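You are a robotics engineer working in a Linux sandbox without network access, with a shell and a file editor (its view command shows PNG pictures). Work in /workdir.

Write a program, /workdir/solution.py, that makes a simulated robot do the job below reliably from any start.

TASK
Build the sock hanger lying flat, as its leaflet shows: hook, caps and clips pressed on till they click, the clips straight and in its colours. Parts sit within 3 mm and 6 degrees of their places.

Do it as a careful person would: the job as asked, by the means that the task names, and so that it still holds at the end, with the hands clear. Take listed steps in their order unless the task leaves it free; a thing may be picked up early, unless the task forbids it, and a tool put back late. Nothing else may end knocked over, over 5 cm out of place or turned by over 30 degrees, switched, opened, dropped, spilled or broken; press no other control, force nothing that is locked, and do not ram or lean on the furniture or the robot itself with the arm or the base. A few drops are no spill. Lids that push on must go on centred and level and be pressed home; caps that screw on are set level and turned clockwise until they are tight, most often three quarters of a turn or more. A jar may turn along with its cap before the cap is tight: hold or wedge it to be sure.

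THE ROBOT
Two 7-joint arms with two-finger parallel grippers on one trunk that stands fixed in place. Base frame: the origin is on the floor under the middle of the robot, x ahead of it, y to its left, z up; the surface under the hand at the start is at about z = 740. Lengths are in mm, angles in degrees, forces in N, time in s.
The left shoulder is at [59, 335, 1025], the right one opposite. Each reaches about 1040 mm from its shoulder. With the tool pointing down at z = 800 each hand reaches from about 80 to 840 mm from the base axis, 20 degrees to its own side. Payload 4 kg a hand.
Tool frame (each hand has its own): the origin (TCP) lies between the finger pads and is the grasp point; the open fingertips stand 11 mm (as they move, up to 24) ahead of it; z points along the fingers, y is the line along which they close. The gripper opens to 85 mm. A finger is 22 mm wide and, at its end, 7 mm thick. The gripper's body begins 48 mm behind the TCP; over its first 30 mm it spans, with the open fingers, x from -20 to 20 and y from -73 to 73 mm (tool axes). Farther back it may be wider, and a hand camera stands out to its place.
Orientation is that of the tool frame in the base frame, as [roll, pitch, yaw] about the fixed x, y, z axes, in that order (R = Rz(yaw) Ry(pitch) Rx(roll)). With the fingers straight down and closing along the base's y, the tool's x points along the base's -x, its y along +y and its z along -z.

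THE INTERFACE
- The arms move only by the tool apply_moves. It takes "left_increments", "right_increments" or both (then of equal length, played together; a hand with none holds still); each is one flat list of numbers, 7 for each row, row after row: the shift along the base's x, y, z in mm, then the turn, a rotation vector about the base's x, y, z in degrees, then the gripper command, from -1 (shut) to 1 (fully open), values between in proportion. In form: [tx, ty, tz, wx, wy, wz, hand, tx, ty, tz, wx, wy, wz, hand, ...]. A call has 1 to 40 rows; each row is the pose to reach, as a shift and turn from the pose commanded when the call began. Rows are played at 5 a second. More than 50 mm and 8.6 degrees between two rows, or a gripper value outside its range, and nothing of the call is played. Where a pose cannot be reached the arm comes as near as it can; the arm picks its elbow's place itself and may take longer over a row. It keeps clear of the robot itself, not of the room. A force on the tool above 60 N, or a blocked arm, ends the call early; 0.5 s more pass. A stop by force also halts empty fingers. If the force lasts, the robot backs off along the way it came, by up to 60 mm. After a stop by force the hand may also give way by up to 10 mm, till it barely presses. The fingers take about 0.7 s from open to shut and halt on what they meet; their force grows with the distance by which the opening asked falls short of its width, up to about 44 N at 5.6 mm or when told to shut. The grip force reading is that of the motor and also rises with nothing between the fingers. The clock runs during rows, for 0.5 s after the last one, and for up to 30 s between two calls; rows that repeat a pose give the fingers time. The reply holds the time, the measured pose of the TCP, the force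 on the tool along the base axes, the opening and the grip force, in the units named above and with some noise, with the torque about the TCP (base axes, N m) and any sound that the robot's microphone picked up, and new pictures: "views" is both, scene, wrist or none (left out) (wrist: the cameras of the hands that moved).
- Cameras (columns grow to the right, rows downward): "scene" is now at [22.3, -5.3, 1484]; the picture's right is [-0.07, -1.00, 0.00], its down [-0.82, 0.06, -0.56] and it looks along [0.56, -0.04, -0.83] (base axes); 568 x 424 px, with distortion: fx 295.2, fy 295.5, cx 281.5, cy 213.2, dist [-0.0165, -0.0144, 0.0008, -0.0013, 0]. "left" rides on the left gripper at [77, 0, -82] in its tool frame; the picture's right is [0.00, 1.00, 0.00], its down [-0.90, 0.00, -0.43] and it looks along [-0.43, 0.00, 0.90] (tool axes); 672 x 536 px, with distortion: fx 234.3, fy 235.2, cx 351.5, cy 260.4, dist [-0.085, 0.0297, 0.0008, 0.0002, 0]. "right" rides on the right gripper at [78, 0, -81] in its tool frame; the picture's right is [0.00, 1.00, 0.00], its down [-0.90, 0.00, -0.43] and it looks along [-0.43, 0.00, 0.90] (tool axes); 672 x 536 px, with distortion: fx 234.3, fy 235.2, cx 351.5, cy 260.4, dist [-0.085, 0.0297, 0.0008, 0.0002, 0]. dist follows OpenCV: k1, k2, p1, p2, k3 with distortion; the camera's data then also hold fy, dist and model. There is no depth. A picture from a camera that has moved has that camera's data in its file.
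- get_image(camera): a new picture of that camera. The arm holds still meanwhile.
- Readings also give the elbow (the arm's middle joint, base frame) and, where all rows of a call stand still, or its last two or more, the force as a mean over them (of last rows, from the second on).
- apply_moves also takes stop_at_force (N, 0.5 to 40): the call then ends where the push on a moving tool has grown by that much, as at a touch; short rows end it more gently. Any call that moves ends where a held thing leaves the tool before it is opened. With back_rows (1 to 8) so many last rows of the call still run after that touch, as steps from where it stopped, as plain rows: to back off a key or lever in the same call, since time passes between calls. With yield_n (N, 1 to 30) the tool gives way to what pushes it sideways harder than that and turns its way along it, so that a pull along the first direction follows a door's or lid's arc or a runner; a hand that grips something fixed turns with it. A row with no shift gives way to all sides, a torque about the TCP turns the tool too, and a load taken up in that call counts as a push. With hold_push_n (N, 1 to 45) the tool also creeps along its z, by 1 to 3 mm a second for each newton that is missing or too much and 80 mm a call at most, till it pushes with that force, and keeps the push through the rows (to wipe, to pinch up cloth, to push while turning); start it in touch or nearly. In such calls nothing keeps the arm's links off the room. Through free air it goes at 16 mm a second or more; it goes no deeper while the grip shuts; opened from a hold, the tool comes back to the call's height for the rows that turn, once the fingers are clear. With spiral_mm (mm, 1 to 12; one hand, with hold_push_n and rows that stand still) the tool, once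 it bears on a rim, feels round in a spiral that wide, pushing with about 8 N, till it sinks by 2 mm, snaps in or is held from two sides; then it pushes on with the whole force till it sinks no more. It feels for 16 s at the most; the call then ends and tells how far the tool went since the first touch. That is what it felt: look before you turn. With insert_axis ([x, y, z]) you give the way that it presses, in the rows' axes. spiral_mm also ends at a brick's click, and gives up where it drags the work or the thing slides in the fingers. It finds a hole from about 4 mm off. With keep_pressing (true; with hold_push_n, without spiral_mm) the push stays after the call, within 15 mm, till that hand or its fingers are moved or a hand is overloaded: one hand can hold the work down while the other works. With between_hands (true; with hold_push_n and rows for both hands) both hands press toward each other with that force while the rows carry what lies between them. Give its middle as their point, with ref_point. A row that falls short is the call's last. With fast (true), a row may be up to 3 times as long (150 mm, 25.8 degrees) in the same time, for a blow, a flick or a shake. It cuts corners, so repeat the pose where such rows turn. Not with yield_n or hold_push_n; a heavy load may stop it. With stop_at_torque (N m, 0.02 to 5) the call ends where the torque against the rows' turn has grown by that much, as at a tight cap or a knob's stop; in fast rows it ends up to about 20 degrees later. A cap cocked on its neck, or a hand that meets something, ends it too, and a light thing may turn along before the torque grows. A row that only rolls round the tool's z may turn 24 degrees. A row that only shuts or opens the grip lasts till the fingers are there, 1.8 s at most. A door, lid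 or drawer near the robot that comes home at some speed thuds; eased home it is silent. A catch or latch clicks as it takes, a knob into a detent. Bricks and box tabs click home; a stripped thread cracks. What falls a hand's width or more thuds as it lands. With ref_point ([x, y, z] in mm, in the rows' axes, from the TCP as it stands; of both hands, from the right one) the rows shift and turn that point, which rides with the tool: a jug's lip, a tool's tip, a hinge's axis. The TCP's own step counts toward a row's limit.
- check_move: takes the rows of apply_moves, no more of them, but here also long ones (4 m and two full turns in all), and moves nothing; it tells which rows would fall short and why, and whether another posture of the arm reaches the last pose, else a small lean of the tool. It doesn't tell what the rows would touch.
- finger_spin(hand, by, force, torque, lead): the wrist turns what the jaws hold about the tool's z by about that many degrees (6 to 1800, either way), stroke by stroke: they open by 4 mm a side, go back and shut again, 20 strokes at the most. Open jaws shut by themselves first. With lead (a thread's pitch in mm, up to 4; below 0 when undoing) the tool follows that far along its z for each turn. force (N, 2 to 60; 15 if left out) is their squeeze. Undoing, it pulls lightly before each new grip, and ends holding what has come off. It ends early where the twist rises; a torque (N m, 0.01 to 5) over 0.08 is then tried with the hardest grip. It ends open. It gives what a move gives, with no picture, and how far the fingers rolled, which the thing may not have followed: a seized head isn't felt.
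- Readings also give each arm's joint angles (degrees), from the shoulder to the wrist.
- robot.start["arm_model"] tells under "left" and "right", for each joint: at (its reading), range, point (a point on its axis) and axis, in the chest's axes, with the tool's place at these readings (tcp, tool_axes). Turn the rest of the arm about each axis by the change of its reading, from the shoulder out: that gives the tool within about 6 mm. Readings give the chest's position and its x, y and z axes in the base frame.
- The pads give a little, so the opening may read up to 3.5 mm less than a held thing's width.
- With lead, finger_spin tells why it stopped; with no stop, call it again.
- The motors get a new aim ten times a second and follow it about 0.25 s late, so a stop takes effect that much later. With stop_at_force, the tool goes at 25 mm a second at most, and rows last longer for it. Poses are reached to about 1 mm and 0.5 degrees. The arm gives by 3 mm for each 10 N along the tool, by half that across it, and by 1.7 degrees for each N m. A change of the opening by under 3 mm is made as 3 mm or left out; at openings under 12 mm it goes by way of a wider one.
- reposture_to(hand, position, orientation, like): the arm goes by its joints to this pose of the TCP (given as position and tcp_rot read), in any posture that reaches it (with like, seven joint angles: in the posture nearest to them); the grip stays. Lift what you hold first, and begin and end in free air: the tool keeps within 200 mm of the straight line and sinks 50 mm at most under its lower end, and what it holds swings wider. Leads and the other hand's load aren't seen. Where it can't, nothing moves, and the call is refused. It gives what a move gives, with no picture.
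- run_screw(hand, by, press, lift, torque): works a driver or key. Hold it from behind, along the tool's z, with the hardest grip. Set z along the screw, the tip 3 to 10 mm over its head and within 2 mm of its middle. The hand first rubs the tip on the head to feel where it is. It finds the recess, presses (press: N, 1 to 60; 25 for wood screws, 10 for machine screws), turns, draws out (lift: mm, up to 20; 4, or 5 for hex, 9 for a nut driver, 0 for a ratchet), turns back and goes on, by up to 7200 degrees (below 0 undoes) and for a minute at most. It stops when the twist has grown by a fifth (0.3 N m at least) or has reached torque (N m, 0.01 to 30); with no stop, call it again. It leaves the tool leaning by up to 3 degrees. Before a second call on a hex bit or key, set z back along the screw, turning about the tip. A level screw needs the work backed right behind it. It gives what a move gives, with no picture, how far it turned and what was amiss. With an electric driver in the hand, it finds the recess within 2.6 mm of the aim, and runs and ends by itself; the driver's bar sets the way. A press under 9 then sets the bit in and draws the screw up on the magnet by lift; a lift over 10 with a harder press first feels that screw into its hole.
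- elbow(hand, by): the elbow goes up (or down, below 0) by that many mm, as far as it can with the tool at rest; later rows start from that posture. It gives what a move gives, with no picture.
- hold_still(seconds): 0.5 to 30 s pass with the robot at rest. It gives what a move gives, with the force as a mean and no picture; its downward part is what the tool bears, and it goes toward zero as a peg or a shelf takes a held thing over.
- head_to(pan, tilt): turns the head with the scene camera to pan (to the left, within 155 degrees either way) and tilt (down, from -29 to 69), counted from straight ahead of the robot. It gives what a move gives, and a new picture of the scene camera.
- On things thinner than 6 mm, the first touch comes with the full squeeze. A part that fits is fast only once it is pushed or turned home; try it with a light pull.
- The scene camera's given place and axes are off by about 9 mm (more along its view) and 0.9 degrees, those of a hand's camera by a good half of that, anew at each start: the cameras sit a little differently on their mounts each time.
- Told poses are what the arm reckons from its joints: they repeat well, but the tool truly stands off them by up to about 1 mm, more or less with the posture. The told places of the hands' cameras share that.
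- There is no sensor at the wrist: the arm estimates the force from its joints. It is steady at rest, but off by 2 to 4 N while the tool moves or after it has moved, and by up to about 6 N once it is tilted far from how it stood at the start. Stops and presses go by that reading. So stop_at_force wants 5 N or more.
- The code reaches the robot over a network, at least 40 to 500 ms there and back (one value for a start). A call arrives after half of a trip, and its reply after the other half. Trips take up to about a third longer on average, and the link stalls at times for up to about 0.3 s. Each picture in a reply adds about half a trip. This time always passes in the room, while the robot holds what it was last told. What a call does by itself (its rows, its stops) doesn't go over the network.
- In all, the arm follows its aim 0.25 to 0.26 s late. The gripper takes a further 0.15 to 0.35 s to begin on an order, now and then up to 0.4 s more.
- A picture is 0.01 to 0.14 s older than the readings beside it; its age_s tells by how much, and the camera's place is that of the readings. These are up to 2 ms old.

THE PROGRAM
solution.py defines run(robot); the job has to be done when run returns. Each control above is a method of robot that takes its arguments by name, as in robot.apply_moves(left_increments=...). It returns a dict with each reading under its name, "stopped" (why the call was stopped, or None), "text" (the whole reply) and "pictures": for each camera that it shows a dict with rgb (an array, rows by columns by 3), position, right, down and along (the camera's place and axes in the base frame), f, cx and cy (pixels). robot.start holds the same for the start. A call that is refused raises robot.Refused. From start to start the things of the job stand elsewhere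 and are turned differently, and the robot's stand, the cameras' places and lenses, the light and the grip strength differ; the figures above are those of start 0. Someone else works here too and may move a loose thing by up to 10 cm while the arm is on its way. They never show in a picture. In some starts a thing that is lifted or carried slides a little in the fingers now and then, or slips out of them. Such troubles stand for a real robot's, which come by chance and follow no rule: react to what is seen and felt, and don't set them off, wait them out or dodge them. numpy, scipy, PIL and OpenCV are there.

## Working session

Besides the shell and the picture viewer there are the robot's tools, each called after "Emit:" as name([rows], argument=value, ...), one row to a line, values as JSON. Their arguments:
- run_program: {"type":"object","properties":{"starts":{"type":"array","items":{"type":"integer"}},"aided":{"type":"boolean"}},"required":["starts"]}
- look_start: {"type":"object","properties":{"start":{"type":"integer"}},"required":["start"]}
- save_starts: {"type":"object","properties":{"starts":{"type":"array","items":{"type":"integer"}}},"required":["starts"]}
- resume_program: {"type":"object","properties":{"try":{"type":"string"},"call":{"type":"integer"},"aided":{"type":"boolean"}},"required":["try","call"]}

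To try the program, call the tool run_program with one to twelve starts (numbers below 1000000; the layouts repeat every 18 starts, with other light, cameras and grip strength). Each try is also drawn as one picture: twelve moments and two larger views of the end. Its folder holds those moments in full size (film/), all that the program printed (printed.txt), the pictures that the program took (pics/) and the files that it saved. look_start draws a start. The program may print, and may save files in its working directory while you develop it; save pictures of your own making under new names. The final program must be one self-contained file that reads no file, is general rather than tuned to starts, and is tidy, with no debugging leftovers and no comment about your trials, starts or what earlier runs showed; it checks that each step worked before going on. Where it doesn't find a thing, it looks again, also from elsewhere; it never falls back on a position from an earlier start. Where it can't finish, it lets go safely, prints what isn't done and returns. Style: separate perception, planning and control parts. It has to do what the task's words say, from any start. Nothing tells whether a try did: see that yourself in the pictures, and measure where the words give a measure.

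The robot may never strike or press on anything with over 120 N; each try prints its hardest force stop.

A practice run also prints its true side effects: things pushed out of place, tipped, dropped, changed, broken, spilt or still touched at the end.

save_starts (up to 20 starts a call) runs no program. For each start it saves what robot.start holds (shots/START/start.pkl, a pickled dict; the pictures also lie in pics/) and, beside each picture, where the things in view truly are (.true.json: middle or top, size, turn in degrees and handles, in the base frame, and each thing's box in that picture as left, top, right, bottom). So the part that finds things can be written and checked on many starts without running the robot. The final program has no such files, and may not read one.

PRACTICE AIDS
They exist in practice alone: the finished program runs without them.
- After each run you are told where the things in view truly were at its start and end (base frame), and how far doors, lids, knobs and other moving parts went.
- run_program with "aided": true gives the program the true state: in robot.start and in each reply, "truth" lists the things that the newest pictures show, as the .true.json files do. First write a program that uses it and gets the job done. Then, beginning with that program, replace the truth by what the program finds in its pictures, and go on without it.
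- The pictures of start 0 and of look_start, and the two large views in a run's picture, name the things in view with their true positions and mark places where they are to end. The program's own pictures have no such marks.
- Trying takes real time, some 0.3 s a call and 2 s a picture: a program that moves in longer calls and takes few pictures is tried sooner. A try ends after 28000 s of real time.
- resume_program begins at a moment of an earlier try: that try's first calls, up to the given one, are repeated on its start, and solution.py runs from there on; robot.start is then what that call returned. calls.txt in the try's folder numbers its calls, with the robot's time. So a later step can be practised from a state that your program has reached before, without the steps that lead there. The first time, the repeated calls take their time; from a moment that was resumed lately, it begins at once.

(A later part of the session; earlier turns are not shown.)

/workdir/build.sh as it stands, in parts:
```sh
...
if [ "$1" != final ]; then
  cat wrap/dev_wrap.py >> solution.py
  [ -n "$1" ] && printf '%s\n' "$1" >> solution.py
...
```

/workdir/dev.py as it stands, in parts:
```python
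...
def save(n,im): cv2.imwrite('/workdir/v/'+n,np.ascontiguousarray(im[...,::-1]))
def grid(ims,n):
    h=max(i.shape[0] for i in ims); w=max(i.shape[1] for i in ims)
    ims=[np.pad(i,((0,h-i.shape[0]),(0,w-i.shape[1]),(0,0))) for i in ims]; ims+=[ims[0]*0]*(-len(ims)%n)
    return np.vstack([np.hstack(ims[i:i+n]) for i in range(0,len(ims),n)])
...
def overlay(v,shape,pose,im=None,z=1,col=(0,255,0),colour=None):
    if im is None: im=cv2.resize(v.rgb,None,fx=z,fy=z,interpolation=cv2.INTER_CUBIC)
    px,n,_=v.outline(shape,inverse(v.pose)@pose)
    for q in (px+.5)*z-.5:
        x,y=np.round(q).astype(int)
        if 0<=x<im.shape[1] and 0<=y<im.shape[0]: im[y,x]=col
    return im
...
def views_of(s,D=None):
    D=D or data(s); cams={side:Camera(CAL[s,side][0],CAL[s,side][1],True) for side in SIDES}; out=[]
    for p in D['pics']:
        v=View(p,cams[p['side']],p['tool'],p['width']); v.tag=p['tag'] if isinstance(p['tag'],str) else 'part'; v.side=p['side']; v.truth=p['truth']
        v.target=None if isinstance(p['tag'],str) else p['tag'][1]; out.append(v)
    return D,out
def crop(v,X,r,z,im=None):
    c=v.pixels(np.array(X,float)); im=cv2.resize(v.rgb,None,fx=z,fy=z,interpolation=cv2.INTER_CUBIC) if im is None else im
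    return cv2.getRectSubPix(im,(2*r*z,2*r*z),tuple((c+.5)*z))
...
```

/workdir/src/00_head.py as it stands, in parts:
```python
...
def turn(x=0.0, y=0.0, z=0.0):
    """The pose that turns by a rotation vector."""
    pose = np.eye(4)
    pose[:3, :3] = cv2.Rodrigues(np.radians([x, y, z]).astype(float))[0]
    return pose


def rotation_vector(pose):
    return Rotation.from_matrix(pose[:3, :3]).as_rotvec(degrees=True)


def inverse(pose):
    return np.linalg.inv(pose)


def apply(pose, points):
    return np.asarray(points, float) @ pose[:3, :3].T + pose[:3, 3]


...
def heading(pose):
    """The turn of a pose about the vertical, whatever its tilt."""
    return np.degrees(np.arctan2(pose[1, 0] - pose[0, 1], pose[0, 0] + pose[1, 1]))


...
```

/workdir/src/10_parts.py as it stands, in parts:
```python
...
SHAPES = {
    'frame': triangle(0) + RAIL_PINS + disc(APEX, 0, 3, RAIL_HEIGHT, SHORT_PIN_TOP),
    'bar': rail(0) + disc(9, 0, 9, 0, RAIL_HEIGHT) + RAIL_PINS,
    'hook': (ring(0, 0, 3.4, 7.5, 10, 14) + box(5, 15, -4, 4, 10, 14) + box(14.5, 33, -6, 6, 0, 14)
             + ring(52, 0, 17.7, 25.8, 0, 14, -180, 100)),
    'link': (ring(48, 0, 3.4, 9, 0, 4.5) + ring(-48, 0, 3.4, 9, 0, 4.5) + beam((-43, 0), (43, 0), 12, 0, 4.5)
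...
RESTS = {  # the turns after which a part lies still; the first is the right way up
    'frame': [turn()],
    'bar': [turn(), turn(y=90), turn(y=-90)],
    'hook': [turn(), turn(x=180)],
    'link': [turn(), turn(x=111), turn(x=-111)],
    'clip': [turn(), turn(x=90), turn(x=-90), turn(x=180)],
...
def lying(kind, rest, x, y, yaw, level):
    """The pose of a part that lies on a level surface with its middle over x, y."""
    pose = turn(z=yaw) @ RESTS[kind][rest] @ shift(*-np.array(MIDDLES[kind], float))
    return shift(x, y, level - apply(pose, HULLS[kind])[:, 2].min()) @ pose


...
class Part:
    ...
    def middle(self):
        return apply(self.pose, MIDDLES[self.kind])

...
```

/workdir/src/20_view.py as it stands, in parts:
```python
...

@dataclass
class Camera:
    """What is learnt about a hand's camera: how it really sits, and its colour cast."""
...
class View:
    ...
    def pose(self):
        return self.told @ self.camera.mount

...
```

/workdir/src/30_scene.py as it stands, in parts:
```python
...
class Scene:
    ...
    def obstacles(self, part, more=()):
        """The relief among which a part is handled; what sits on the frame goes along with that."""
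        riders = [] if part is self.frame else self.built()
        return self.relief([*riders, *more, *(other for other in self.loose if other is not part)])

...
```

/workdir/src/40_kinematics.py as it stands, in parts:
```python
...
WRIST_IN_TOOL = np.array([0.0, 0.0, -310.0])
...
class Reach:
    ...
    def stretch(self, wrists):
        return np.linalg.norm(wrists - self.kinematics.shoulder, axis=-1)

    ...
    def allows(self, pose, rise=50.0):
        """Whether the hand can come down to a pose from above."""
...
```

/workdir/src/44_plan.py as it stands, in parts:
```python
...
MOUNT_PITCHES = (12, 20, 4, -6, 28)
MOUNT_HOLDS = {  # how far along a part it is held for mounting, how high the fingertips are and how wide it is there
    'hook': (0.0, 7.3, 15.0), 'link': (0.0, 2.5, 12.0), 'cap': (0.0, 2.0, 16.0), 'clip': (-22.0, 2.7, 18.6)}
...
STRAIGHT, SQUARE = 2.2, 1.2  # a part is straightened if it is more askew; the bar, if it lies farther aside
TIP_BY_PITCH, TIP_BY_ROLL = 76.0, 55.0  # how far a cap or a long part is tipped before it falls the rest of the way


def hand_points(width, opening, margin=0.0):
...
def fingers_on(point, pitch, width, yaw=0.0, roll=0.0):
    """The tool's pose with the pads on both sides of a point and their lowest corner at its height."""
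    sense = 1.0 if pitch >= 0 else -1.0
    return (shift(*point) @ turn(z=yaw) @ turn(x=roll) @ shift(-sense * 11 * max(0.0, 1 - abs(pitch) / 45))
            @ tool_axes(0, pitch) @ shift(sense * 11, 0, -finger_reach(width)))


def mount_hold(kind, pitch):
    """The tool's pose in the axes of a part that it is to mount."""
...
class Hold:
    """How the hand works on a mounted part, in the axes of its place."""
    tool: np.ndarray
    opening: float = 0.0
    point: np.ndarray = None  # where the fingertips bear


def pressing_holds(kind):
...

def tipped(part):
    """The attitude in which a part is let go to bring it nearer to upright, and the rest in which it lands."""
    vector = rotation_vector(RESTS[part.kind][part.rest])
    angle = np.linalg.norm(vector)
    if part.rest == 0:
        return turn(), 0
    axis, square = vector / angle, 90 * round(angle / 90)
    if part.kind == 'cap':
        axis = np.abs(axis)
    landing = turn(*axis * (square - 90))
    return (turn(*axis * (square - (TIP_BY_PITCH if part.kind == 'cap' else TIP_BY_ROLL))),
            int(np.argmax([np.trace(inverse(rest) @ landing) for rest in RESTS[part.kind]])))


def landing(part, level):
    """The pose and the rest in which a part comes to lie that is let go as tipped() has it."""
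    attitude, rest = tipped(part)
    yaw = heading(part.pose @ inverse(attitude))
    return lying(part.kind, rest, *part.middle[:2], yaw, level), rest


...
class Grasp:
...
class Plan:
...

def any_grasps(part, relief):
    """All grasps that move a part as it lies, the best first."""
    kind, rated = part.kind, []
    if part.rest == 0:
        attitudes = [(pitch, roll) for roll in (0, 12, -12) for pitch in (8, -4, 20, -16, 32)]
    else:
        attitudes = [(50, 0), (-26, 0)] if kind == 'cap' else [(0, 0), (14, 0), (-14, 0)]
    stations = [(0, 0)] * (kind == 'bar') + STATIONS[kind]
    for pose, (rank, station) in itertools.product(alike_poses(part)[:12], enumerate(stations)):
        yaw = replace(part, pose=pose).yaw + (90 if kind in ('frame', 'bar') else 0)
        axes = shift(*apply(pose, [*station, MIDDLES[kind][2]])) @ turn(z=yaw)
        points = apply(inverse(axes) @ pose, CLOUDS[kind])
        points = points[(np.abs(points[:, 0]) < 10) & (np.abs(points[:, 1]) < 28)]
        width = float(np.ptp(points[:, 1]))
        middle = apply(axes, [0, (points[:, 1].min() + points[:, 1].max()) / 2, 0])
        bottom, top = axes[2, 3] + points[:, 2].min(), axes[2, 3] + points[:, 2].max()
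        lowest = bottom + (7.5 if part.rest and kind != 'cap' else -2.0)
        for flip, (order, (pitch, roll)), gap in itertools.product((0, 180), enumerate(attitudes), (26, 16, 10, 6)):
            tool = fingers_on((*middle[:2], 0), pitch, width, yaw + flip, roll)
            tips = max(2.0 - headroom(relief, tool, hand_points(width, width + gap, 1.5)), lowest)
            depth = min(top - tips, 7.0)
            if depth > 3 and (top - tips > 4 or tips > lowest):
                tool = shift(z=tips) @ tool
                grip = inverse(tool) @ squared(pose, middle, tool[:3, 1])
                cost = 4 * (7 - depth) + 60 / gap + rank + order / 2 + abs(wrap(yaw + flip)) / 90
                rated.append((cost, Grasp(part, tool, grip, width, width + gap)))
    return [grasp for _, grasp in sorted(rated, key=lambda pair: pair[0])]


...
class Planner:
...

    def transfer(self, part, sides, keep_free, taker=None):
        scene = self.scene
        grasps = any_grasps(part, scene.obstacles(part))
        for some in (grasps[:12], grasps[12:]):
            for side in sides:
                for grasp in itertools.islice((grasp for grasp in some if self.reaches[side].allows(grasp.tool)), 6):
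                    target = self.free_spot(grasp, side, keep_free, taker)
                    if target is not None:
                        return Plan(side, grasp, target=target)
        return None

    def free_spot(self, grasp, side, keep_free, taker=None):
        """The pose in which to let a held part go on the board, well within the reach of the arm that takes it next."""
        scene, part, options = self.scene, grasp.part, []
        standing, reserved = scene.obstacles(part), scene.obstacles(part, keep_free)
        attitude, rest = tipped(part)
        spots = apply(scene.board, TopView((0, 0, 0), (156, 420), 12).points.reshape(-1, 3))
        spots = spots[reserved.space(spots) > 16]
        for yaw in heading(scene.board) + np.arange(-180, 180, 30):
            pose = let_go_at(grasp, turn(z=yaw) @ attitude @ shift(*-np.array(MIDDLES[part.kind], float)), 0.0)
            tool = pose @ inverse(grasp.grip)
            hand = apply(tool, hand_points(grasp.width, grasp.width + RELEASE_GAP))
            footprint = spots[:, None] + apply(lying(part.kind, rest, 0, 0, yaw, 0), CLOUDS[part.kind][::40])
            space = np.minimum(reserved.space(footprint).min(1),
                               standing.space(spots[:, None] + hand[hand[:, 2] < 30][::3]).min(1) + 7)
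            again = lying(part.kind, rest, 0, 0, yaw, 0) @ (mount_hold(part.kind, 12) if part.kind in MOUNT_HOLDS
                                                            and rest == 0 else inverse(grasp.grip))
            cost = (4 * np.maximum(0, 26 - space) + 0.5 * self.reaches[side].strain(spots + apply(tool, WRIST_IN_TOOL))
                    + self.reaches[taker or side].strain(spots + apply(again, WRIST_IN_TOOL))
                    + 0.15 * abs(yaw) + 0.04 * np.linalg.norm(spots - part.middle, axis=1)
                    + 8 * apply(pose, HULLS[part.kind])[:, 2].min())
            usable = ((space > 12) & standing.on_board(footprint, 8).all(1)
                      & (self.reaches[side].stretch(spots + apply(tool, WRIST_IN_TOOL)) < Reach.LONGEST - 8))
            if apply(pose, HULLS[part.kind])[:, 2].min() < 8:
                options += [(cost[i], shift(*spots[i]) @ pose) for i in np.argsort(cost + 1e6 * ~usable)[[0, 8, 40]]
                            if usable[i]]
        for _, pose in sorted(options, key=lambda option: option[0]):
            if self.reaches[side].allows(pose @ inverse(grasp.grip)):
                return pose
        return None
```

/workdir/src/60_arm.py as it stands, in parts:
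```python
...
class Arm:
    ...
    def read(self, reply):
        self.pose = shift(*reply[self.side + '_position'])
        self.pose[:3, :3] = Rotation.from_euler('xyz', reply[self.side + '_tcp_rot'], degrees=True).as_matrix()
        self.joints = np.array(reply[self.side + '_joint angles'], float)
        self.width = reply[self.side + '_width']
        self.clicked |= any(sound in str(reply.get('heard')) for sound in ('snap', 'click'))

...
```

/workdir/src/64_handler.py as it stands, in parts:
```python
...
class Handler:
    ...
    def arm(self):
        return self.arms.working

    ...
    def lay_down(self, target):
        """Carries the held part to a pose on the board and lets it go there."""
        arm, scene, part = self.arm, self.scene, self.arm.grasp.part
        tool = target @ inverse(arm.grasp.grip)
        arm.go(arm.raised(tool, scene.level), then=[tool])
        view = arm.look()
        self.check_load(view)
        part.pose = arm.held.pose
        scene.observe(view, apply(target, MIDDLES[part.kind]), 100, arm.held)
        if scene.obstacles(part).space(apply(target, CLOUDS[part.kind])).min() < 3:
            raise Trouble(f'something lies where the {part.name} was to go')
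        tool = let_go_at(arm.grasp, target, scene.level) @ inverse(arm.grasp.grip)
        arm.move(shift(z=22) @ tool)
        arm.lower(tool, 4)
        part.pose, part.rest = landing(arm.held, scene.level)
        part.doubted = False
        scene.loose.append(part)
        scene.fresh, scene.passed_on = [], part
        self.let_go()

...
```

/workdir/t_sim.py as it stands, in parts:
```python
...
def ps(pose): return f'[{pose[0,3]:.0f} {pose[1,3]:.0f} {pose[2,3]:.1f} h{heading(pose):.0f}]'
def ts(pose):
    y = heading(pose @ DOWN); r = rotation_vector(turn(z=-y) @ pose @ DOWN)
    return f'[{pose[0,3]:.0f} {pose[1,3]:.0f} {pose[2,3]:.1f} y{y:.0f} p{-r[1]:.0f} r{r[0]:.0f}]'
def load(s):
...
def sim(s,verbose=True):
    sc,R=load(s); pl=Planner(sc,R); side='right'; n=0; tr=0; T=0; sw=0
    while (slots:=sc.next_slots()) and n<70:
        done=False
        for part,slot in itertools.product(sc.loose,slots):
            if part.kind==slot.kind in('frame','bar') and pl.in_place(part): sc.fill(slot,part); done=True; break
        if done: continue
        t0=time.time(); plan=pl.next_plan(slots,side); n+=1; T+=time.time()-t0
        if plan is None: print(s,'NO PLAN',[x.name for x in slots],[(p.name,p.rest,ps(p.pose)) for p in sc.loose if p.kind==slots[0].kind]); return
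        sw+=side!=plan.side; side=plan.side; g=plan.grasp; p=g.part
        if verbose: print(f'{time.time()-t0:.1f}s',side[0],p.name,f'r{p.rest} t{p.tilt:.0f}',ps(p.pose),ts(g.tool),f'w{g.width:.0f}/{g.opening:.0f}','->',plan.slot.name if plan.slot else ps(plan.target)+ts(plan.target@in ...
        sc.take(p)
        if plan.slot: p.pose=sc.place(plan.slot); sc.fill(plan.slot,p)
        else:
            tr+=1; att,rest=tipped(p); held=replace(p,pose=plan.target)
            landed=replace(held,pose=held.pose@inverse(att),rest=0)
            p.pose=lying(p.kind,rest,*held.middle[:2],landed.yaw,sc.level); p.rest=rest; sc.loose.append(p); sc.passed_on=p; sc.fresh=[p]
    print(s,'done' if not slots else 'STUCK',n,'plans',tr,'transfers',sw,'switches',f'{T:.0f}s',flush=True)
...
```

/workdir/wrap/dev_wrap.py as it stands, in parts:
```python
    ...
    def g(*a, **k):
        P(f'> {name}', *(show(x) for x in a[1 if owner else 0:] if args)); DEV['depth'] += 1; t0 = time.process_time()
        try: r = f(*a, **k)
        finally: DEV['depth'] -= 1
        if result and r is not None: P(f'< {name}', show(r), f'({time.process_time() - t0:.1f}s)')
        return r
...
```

Emit:
run_program(starts=[1,2], aided=true)

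```text
start 1: the program ran to its end; ended at 1010 s after 621 calls; force stops 0; side effects: none; picture: runs/018_start1/film.png
truly, at the start (base frame, mm): white hanger frame middle [700.0, 85.0, 760.0], turned -89.0 degrees; teal hanger bar middle [514.0, 83.0, 760.0], turned -89.0 degrees; grey hanger link middle [765.0, 479.0, 755.0], turned 98.0 degrees; grey hanger link middle [785.0, -315.0, 755.0], turned -178.0 degrees; teal hanger hook middle [778.0, -137.0, 756.0], turned -43.0 degrees; black press cap middle [873.0, 442.0, 746.0], turned 81.0 degrees; black press cap middle [774.0, 279.0, 755.0], turned -176.0 degrees; black press cap middle [739.0, -336.0, 755.0], turned 174.0 degrees; black press cap middle [840.0, -226.0, 746.0], turned -2.0 degrees; red hanger clip middle [611.0, 128.0, 756.0], turned -17.0 degrees; yellow hanger clip middle [629.0, -333.0, 756.0], turned -46.0 degrees; blue hanger clip middle [563.0, 283.0, 756.0], turned -159.0 degrees; blue hanger clip middle [523.0, -143.0, 756.0], turned 80.0 degrees; yellow hanger clip middle [671.0, -232.0, 756.0], turned 139.0 degrees; red hanger clip middle [509.0, 410.0, 756.0], turned -40.0 degrees; blue hanger clip middle [643.0, -141.0, 756.0], turned 69.0 degrees
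truly, at the end (base frame, mm): white hanger frame middle [710.0, 87.0, 760.0], turned -89.0 degrees; teal hanger bar middle [592.0, 84.0, 761.0], turned -89.0 degrees; grey hanger link middle [634.0, 235.0, 766.0], turned -89.0 degrees; grey hanger link middle [638.0, -65.0, 766.0], turned -88.0 degrees; teal hanger hook middle [768.0, 87.0, 756.0], turned -89.0 degrees; black press cap middle [687.0, -64.0, 770.0], turned 81.0 degrees; black press cap middle [682.0, 236.0, 770.0], turned -175.0 degrees; black press cap middle [586.0, 234.0, 770.0], turned 140.0 degrees; black press cap middle [589.0, -66.0, 770.0], turned -2.0 degrees; red hanger clip middle [652.0, -29.0, 756.0], turned -89.0 degrees; yellow hanger clip middle [650.0, 155.0, 756.0], turned -89.0 degrees; blue hanger clip middle [552.0, 199.0, 756.0], turned -89.0 degrees; blue hanger clip middle [650.0, 109.0, 756.0], turned -89.0 degrees; yellow hanger clip middle [652.0, 17.0, 756.0], turned -90.0 degrees; red hanger clip middle [554.0, 14.0, 756.0], turned -89.0 degrees; blue hanger clip middle [651.0, 63.0, 756.0], turned -89.0 degrees
Trouble: the part for the frame's clip 5 is held badly
Trouble: the right arm was stopped: stopped in row 6 (right hand): the held thing left the tool; the commanded pose is now the measured one
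The sock hanger is built.

start 2: the program ran to its end; ended at 1145 s after 561 calls; force stops 0; side effects: none; picture: runs/018_start2/film.png
truly, at the start (base frame, mm): white hanger frame middle [615.0, 35.0, 760.0], turned -90.0 degrees; teal hanger bar middle [429.0, 35.0, 760.0], turned -90.0 degrees; grey hanger link middle [711.0, 188.0, 755.0], turned -14.0 degrees; grey hanger link middle [815.0, -351.0, 746.0], turned -5.0 degrees; teal hanger hook middle [629.0, -239.0, 756.0], turned 13.0 degrees; black press cap middle [641.0, 290.0, 755.0], turned 59.0 degrees; black press cap middle [607.0, 302.0, 755.0], turned -156.0 degrees; black press cap middle [672.0, -116.0, 755.0], turned -80.0 degrees; black press cap middle [758.0, -257.0, 746.0], turned -96.0 degrees; red hanger clip middle [439.0, 369.0, 756.0], turned 169.0 degrees; yellow hanger clip middle [396.0, -184.0, 756.0], turned 110.0 degrees; blue hanger clip middle [436.0, 258.0, 756.0], turned -98.0 degrees; blue hanger clip middle [504.0, -11.0, 756.0], turned 67.0 degrees; yellow hanger clip middle [564.0, -408.0, 755.0], turned 1.0 degrees; red hanger clip middle [567.0, 484.0, 754.0], turned -129.0 degrees; blue hanger clip middle [520.0, -298.0, 756.0], turned 176.0 degrees
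truly, at the end (base frame, mm): white hanger frame middle [623.0, 40.0, 760.0], turned -89.0 degrees; teal hanger bar middle [505.0, 39.0, 761.0], turned -90.0 degrees; grey hanger link middle [548.0, 190.0, 766.0], turned 90.0 degrees; grey hanger link middle [550.0, -111.0, 766.0], turned -89.0 degrees; teal hanger hook middle [681.0, 40.0, 756.0], turned -90.0 degrees; black press cap middle [596.0, 190.0, 770.0], turned 59.0 degrees; black press cap middle [500.0, 189.0, 770.0], turned -156.0 degrees; black press cap middle [599.0, -110.0, 770.0], turned -79.0 degrees; black press cap middle [502.0, -111.0, 770.0], turned -99.0 degrees; red hanger clip middle [467.0, 108.0, 756.0], turned -89.0 degrees; yellow hanger clip middle [563.0, 109.0, 756.0], turned -89.0 degrees; blue hanger clip middle [466.0, 154.0, 756.0], turned -90.0 degrees; blue hanger clip middle [564.0, 17.0, 756.0], turned -90.0 degrees; yellow hanger clip middle [467.0, 16.0, 756.0], turned -90.0 degrees; red hanger clip middle [467.0, -30.0, 756.0], turned -90.0 degrees; blue hanger clip middle [563.0, 63.0, 756.0], turned -89.0 degrees
The sock hanger is built.
```

View /workdir/runs/018_start2/film.png

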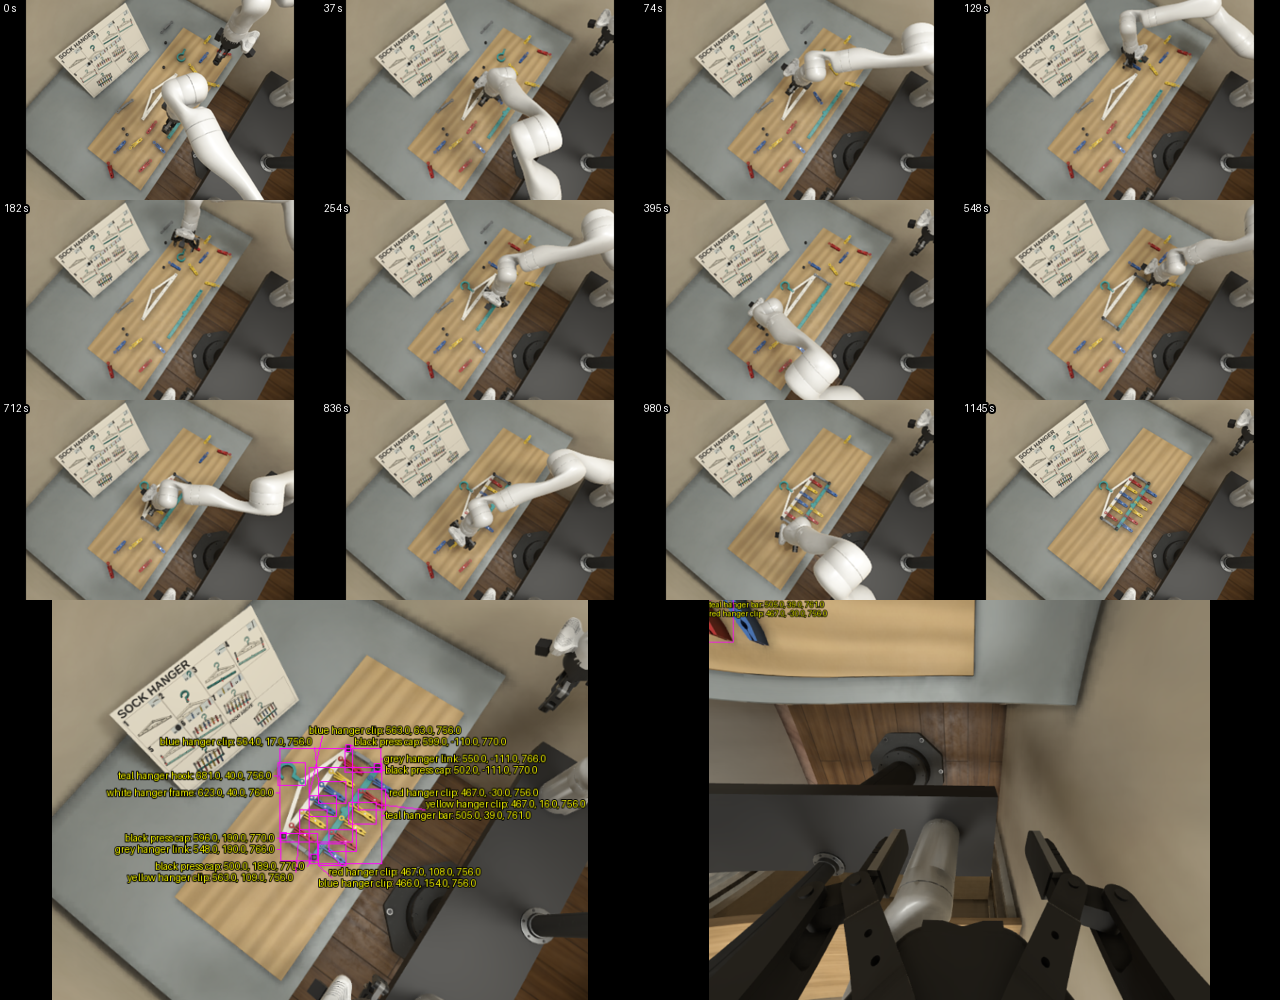

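```bash
cd /workdir; for s in 1 2; do W=600 ./lg 018_start$s g "TROUBLE|INSPECTED|> straighten|> press_with|END|missed"; ./lg 018_start$s g "HEARD" | awk '{print $11,$12,$13,$14,$15,$16}' | tr '\n' ';'; done
```

```text
195: > press_with_fingertips <the hook>
614: !! TROUBLE the part for the frame's clip 5 is held badly
965: !! TROUBLE the right arm was stopped: stopped in row 6 (right hand): the held thing left the tool
1121:INSPECTED hook 0.1 0.1 h-0.5; left link 0.7 -3.1 h3.7; frame's left cap 0.4 0.4 h0.0; frame's clip 1 0.4 0.3 h0.4; frame's clip 2 0.2 -0.1 h0.3; frame's clip 3 0.5 -0.8 h0.4; right link 0.5 -2.9 h2.2; frame's right cap 0.3 -0.7 h0.0; frame's clip 4 0.4 0.6 h0.2; frame's clip 5 0.0 -0.1 h-0.7; frame's clip 6 0.2 -0.4 h0.4; bar's right cap 0.6 -0.4 h0.0; bar's clip 4 0.6 0.5 h-0.7; bar's clip 5 0.6 0.2 h0.5; bar's clip 6 0.8 -0.4 h0.1; bar's left cap 0.5 0.2 h-0.0; bar's clip 1 0.5 -0.0 h-0.0; bar's clip 2 0.5 -0.6 h0.3; bar's clip 3 0.5 -0.8 h0.2; bar 0.9 -6.6 h-0.1
1122:> straighten <the right link> -3.91
1174:INSPECTED hook 0.1 -0.1 h-0.5; left link 0.1 1.9 h-1.2; frame's left cap 0.2 0.5 h0.0; frame's clip 1 0.2 0.4 h0.5; frame's clip 2 0.1 -0.0 h0.4; frame's clip 3 0.5 -0.5 h0.5; right link -0.4 0.4 h-0.3; frame's right cap 0.3 -0.5 h-0.0; frame's clip 4 0.6 0.7 h0.1; frame's clip 5 0.2 0.0 h-0.6; frame's clip 6 0.3 -0.4 h0.5; bar's right cap 0.5 -0.4 h0.0; bar's clip 4 0.6 0.7 h-0.5; bar's clip 5 0.5 0.5 h0.4; bar's clip 6 0.7 -0.1 h0.3; bar's left cap 0.5 0.3 h-0.0; bar's clip 1 0.5 0.2 h0.0; bar's clip 2 0.5 -0.5 h0.1; bar's clip 3 0.5 -0.7 h0.2; bar -0.4 1.6 h-0.2
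1175:> straighten <the left link> 0.98
1227:INSPECTED hook 0.1 -0.1 h-0.4; left link 0.3 -0.1 h-0.1; frame's left cap 0.4 0.6 h-0.0; frame's clip 1 0.3 0.4 h0.5; frame's clip 2 0.1 -0.1 h0.5; frame's clip 3 0.5 -0.8 h0.4; right link -0.3 -0.6 h0.8; frame's right cap 0.3 -0.5 h0.0; frame's clip 4 0.5 0.7 h0.1; frame's clip 5 0.0 0.1 h-0.6; frame's clip 6 0.3 -0.3 h0.4; bar's right cap 0.5 -0.4 h-0.0; bar's clip 4 0.6 0.7 h-0.5; bar's clip 5 0.5 0.4 h0.5; bar's clip 6 0.8 -0.2 h0.2; bar's left cap 0.4 0.1 h-0.0; bar's clip 1 0.5 0.0 h0.1; bar's clip 2 0.4 -0.5 h0.1; bar's clip 3 0.5 -0.7 h0.2; bar -0.8 -0.8 h-0.1
1231:END 621 calls 1009.9 s; cpu 69
r-0.3] F [-1. -1. 30.] w0.0;r0.2] F [-3. 1. 34.] w16.0;r-0.4] F [-4. 1. 31.] w15.6;r-0.0] F [-0. -1. 32.] w16.0;r-0.0] F [-1. -1. 30.] w15.6;r-0.0] F [ 0. 1. 32.];r-0.5] F [ 0. -0. 31.];r-0.1] F [-0. -1. 31.] w18.5;r-0.2] F [-4. -1. 47.] w18.5;r-0.1] F [-2. -1. 30.] w18.5;r0.1] F [-3. 2. 34.] w18.5;r-0.0] F [-3. 1. 36.] w18.5;r-0.1] F [-4. 1. 36.] w18.5;r0.0] F [-3. 1. 35.] w18.5;r-0.0] F [-4. 2. 35.] w18.5;r0.1] F [-1. 2. 32.] w18.5;r0.4] F [-2. 1. 34.] w18.5;175: > press_with_fingertips <the hook>
1034:INSPECTED hook 0.2 0.3 h-1.3; left link 0.3 -1.4 h1.5; frame's left cap 0.5 0.3 h0.0; frame's clip 1 0.4 0.3 h-0.4; frame's clip 2 0.3 -0.1 h0.1; frame's clip 3 0.5 -0.7 h-0.2; right link 0.4 -1.4 h1.6; frame's right cap 0.4 -0.1 h0.0; frame's clip 4 0.6 0.9 h-0.1; frame's clip 5 0.1 0.3 h0.1; frame's clip 6 0.3 -0.1 h-0.7; bar's right cap 0.4 -0.3 h0.0; bar's clip 4 0.5 0.7 h-0.7; bar's clip 5 0.4 0.4 h0.0; bar's clip 6 0.5 -0.1 h0.2; bar's left cap 0.4 0.2 h-0.0; bar's clip 1 0.5 0.2 h-0.6; bar's clip 2 0.4 -0.4 h0.5; bar's clip 3 0.4 -0.7 h0.1; bar 1.0 -3.0 h-0.0
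1035:> straighten <the right link> -1.82
1087:INSPECTED hook 0.2 0.1 h-1.2; left link 0.3 0.4 h0.1; frame's left cap 0.4 0.2 h-0.0; frame's clip 1 0.3 0.4 h-0.5; frame's clip 2 0.2 -0.0 h0.1; frame's clip 3 0.5 -0.6 h-0.2; right link -0.2 -0.3 h0.3; frame's right cap 0.3 -0.4 h-0.0; frame's clip 4 0.5 0.8 h-0.2; frame's clip 5 0.0 0.2 h0.1; frame's clip 6 0.2 -0.3 h-0.7; bar's right cap 0.4 -0.2 h0.0; bar's clip 4 0.5 0.8 h-0.6; bar's clip 5 0.3 0.6 h0.0; bar's clip 6 0.4 -0.1 h0.1; bar's left cap 0.4 0.5 h-0.0; bar's clip 1 0.6 0.3 h-0.6; bar's clip 2 0.3 -0.3 h0.4; bar's clip 3 0.5 -0.7 h0.3; bar -0.1 0.3 h-0.3
1091:END 561 calls 1144.6 s; cpu 65
r0.2] F [-0. 0. 30.] w0.0;r-0.0] F [ 1. 1. 34.];r-0.2] F [-1. 0. 34.] w16.1;r-0.0] F [-2. -1. 32.] w15.6;r0.3] F [-1. 0. 33.] w15.6;r-0.0] F [-2. -2. 34.] w18.5;r-0.4] F [-2. -2. 35.] w18.5;r-0.2] F [-2. -0. 34.] w18.5;r-0.1] F [-2. -2. 33.] w18.5;r0.3] F [-2. -2. 34.] w18.5;r-0.2] F [-3. -1. 32.] w18.5;r-0.4] F [ 0. -0. 33.];r0.1] F [-3. -1. 35.] w18.5;r-0.1] F [-0. 0. 34.] w18.5;r0.1] F [-1. 2. 34.] w18.5;r-0.1] F [-1. 0. 34.] w18.5;r0.1] F [-2. -0. 35.] w18.5;
```

```bash
cd /workdir && cat > ed.py <<'EOF'
def sub(path, old, new, count=1):
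    path='/workdir/'+path; s=open(path).read(); assert old in s, (path, old[:60]); open(path,'w').write(s.replace(old,new,count))
def between(path, first, last, new):
    path='/workdir/'+path; s=open(path).read(); a=s.index(first); b=s.index(last,a) if last else len(s); open(path,'w').write(s[:a]+new+s[b:])
HEAD,KIT,VIEW,LAY,FIND,S,KIN,P,A,SC,H,J=['src/'+n+'.py' for n in '00_head 10_parts 20_view 24_layout 26_find 30_scene 40_kinematics 44_plan 60_arm 62_scout 64_handler 70_job'.split()]
W='wrap/dev_wrap.py'
EOF
python3 - <<'EOF'
from ed import *
between(P,"def tipped(part):","@dataclass\nclass Grasp:",'''def tipped(part, tips):
    """The attitude in which a part is let go, as it lay or tipped toward upright, and the rest in which it lands."""
    if not tips:
        return RESTS[part.kind][part.rest], part.rest
    vector = rotation_vector(RESTS[part.kind][part.rest])
    angle = np.linalg.norm(vector)
    axis, square = vector / angle, 90 * round(angle / 90)
    if part.kind == 'cap':
        axis = np.abs(axis)
    landed = turn(*axis * (square - 90))
    return (turn(*axis * (square - (TIP_BY_PITCH if part.kind == 'cap' else TIP_BY_ROLL))),
            int(np.argmax([np.trace(inverse(rest) @ landed) for rest in RESTS[part.kind]])))


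def landing(part, tips, level):
    """The pose and the rest in which a part comes to lie that is let go as tipped() has it."""
    attitude, rest = tipped(part, tips)
    return lying(part.kind, rest, *part.middle[:2], heading(part.pose @ inverse(attitude)), level), rest


def next_hold(kind, rest, yaw):
    """About how the hand will come for a part that lies with its middle over the origin."""
    if rest == 0 and kind in MOUNT_HOLDS:
        return lying(kind, rest, 0, 0, yaw, 0) @ mount_hold(kind, MOUNT_PITCHES[0])
    return fingers_on((0, 0, 2), CAP_TIPPING_PITCHES[1] if kind == 'cap' else 0, 16, yaw)


''')
sub(P,"    opening: float\n\n    def holds","    opening: float\n    tips: bool = False  # whether the part is to be tipped toward upright\n\n    def holds")
sub(P,"TIP_BY_PITCH, TIP_BY_ROLL = 76.0, 55.0  # how far a cap or a long part is tipped before it falls the rest of the way\n",
"TIP_BY_PITCH, TIP_BY_ROLL = 76.0, 55.0  # how far a cap or a long part is tipped before it falls the rest of the way\nCAP_TIPPING_PITCHES = (50, 50 - TIP_BY_PITCH)\n")
sub(P,'''def any_grasps(part, relief):
    """All grasps that move a part as it lies, the best first."""
    kind, rated = part.kind, []
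    if part.rest == 0:
        attitudes = [(pitch, roll) for roll in (0, 12, -12) for pitch in (8, -4, 20, -16, 32)]
    else:
        attitudes = [(50, 0), (-26, 0)] if kind == 'cap' else [(0, 0), (14, 0), (-14, 0)]
''','''def any_grasps(part, relief, tips=False):
    """All grasps that move a part as it lies, or that tip it, the best first."""
    kind, rated = part.kind, []
    if tips:
        attitudes = [(pitch, 0) for pitch in (CAP_TIPPING_PITCHES if kind == 'cap' else (0, 14, -14))]
    else:
        rolls = (0,) if kind == 'cap' and part.rest != 1 else (0, 12, -12, 24, -24)
        attitudes = [(pitch, roll) for roll in rolls for pitch in (8, -4, 20, -16, 32, 42)]
''')
sub(P,"(7.5 if part.rest and kind != 'cap' else -2.0)","(7.5 if tips and kind != 'cap' else -2.0)")
s=open('/workdir/'+P).read()
a=s.index("            tips = max(2.0"); b=s.index("    return [grasp for _, grasp in sorted(rated")
s=s[:a]+s[a:b].replace('tips','height').replace("Grasp(part, tool, grip, width, width + gap)","Grasp(part, tool, grip, width, width + gap, tips)")+s[b:]
open('/workdir/'+P,'w').write(s)
between(P,"    def transfer(self, part, sides, keep_free, taker=None):","    def free_spot",'''    def transfer(self, part, sides, keep_free, taker=None):
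        for tips in (True, False) if part.rest else (False,):
            grasps = any_grasps(part, self.scene.obstacles(part), tips)
            for some, side in itertools.product((grasps[:12], grasps[12:]), sides):
                for grasp in itertools.islice((grasp for grasp in some if self.reaches[side].allows(grasp.tool)), 6):
                    target = self.free_spot(grasp, side, keep_free, taker)
                    if target is not None:
                        return Plan(side, grasp, target=target)
        return None

''')
sub(P,"attitude, rest = tipped(part)\n        spots","attitude, rest = tipped(part, grasp.tips)\n        spots")
sub(P,"""            again = lying(part.kind, rest, 0, 0, yaw, 0) @ (mount_hold(part.kind, 12) if part.kind in MOUNT_HOLDS
                                                            and rest == 0 else inverse(grasp.grip))
""","""            again = next_hold(part.kind, rest, yaw)
""")
sub(H,"landing(arm.held, scene.level)","landing(arm.held, arm.grasp.tips, scene.level)")
between('t_sim.py',"            tr+=1; att,rest","sc.loose.append(p)","            tr+=1; p.pose,p.rest=landing(replace(p,pose=plan.target),g.tips,sc.level); ")
EOF
python3 t_sim.py '[3,5,6,17]'; python3 t_sim.py '[3,6]' | grep "cap r[12]";  python3 t_sim.py '[5,17]' | grep "link"
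```

```text
3 done 29 plans 10 transfers 4 switches 5s
5 done 25 plans 6 transfers 5 switches 3s
6 done 28 plans 9 transfers 4 switches 5s
17 done 27 plans 8 transfers 5 switches 5s
0.4s r black cap r2 t0 [807 -357 752.0 h0] [802 -347 767.0 y-60 p50 r-0] w16/42 -> [621 -330 761.8 h-60][615 -320 776.4 y120 p-26 r-0]
0.4s r black cap r1 t0 [620 -330 757.0 h-60] [626 -340 778.0 y-60 p-26 r-0] w16/42 -> [623 -334 757.8 h-60][614 -319 773.8 y-60 p50 r-0]
0.7s l black cap r1 t0 [836 -45 748.0 h-2] [836 -45 768.9 y-2 p32 r-0] w16/42 -> [535 28 757.0 h30][534 27 777.9 y30 p32 r-0]
0.3s l black cap r1 t0 [535 28 757.0 h30] [545 33 778.0 y30 p-26 r-0] w16/42 -> [539 30 757.8 h30][524 21 773.8 y30 p50 r-0]
0.1s l grey link r0 t0 [729 356 749.0 h173] [727 356 777.3 y-7 p12 r-0] w12/28 -> the left link
0.5s r grey link r0 t0 [849 -499 740.0 h91] [839 -512 771.8 y-88 p-4 r24] w12/18 -> [541 -163 749.0 h90][539 -150 782.6 y90 p-4 r-0]
0.1s r grey link r0 t0 [541 -163 749.0 h90] [541 -165 777.3 y90 p12 r-0] w12/28 -> the right link
0.8s r grey link r0 t0 [899 -228 740.0 h150] [890 -235 773.7 y-35 p19 r24] w12/18 -> [718 -265 749.0 h-30][716 -261 784.6 y-30 p20 r-0]
0.1s r grey link r0 t0 [718 -265 749.0 h-30] [716 -264 777.3 y-30 p12 r-0] w12/28 -> the right link
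0.5s l grey link r0 t5 [806 415 746.6 h163] [805 416 768.9 y-17 p8 r-0] w12/38 -> [706 419 753.8 h0][703 419 775.9 y0 p13 r-0]
0.0s l grey link r0 t0 [706 419 749.0 h0] [704 419 777.3 y0 p12 r-0] w12/28 -> the left link
```

```bash
cd /workdir && cat > t_tmp.py <<'EOF'
from t_sim import *
ims=[]
for s in (5,17):
    sc,R=load(s); D,V=views_of(s)
    p=[p for p in sc.loose if p.kind=='link' and p.pose[1,3]<0][0]
    print(s,[t for t in D['things'] if 'link' in t['name']], 'leaflet',ps(sc.leaflet),'board',ps(sc.board))
    best=sorted(V,key=lambda v:np.linalg.norm(v.pose[:3,3]-p.middle))[:2]
    for v in best: ims.append(crop(v,p.middle,80,4,overlay(v,SHAPES['link'],p.pose,None,4)))
    K=R['right'].kinematics
    for g in any_grasps(p,sc.obstacles(p)):
        st=R['right'].stretch(apply(g.tool,WRIST_IN_TOOL))
        if st<725 and abs(g.tool[1,3]-p.middle[1])<14 and g.opening in(38,18,22): print(ts(g.tool),round(g.opening),round(st),R['right'].allows(g.tool))
save('ov.png',grid(ims,2))
EOF
python3 t_tmp.py | head -70
```

```text
5 [{'name': 'grey hanger link', 'centre': [728.0, 356.0, 755.0], 'size': [18.0, 114.0, 13.0], 'yaw': 84.0, 'tilt': 0, 'foot_top_z': [749.0, 762.0]}, {'name': 'grey hanger link', 'centre': [854.0, -494.0, 748.0], 'size': [18.0, 114.0, 13.0], 'yaw': 1.0, 'tilt': 111, 'foot_top_z': [737.0, 759.0]}] leaflet [932 -78 740.0 h1] board [661 -67 749.0 h-0]
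[839 -500 772.2 y-88 p-4 r24] 18 683 True
17 [{'name': 'grey hanger link', 'centre': [806.0, 415.0, 753.0], 'size': [18.0, 114.0, 13.0], 'yaw': -106.0, 'tilt': 6, 'foot_top_z': [740.0, 766.0]}, {'name': 'grey hanger link', 'centre': [898.0, -227.0, 746.0], 'size': [18.0, 114.0, 13.0], 'yaw': -121.0, 'tilt': 0, 'foot_top_z': [740.0, 753.0]}] leaflet [843 55 740.0 h1] board [610 35 749.0 h0]
[893 -225 769.0 y-30 p32 r-0] 38 720 False
[893 -225 769.0 y-30 p32 r-0] 38 720 False
[891 -224 768.2 y-30 p42 r-0] 38 690 False
[891 -224 768.2 y-30 p42 r-0] 38 690 False
[883 -219 769.0 y-30 p32 r-0] 38 712 False
[881 -217 768.2 y-30 p42 r-0] 38 682 False
[902 -230 768.2 y-30 p42 r-0] 38 698 False
[883 -219 769.0 y-30 p32 r-0] 38 712 False
[902 -230 768.2 y-30 p42 r-0] 38 698 False
[881 -217 768.2 y-30 p42 r-0] 38 682 False
[893 -225 769.0 y-30 p32 r-0] 22 720 False
[891 -224 768.2 y-30 p42 r-0] 22 690 False
[893 -231 772.3 y-33 p20 r12] 38 721 False
[893 -231 772.3 y-33 p20 r12] 38 721 False
[902 -230 768.2 y-30 p42 r-0] 22 698 False
[882 -225 772.3 y-33 p20 r12] 38 712 False
[883 -219 769.0 y-30 p32 r-0] 22 712 False
[881 -217 768.2 y-30 p42 r-0] 22 682 False
[882 -225 772.3 y-33 p20 r12] 38 712 False
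[893 -231 772.1 y-33 p20 r12] 22 721 False
[890 -229 772.7 y-34 p32 r13] 38 678 False
[890 -229 772.7 y-34 p32 r13] 38 678 False
[893 -225 769.0 y-30 p32 r-0] 18 720 False
[880 -223 772.7 y-34 p32 r13] 38 670 False
[901 -235 772.7 y-34 p32 r13] 38 687 False
[891 -224 768.2 y-30 p42 r-0] 18 690 False
[882 -225 772.1 y-33 p20 r12] 22 712 False
[901 -235 772.7 y-34 p32 r13] 38 687 False
[880 -223 772.7 y-34 p32 r13] 38 670 False
[902 -230 768.2 y-30 p42 r-0] 18 698 False
[890 -229 772.2 y-34 p32 r13] 22 678 False
[889 -228 772.1 y-35 p41 r13] 38 651 False
[889 -228 772.1 y-35 p41 r13] 38 651 False
[883 -219 769.0 y-30 p32 r-0] 18 712 False
[893 -231 771.8 y-33 p20 r12] 18 721 False
[881 -217 768.2 y-30 p42 r-0] 18 682 False
[901 -235 772.2 y-34 p32 r13] 22 687 False
[878 -222 772.1 y-35 p41 r13] 38 643 False
[899 -234 772.1 y-35 p41 r13] 38 660 False
[889 -228 771.5 y-35 p41 r13] 22 651 False
[880 -223 772.2 y-34 p32 r13] 22 670 False
[899 -234 772.1 y-35 p41 r13] 38 660 False
[878 -222 772.1 y-35 p41 r13] 38 643 False
[899 -234 771.5 y-35 p41 r13] 22 660 False
[882 -225 771.8 y-33 p20 r12] 18 712 False
[890 -229 772.0 y-34 p32 r13] 18 678 False
[878 -222 771.5 y-35 p41 r13] 22 643 False
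[901 -235 772.0 y-34 p32 r13] 18 687 False
[889 -228 771.2 y-35 p41 r13] 18 651 False
[880 -223 772.0 y-34 p32 r13] 18 670 False
[899 -234 771.2 y-35 p41 r13] 18 660 False
[878 -222 771.2 y-35 p41 r13] 18 643 False
[882 -230 773.1 y-32 p8 r24] 22 725 False
[882 -230 772.5 y-32 p8 r24] 18 725 False
[890 -235 773.7 y-35 p19 r24] 18 683 True
[900 -241 773.7 y-35 p19 r24] 18 693 True
[880 -229 773.7 y-35 p19 r24] 18 673 True
[888 -234 773.8 y-37 p30 r25] 18 641 True
[898 -240 773.8 y-37 p30 r25] 18 650 True
[878 -228 773.8 y-37 p30 r25] 18 632 True
[891 -235 773.4 y146 p-15 r-24] 18 699 True
[901 -242 773.4 y146 p-15 r-24] 18 709 True
[880 -229 773.4 y146 p-15 r-24] 18 689 True
```

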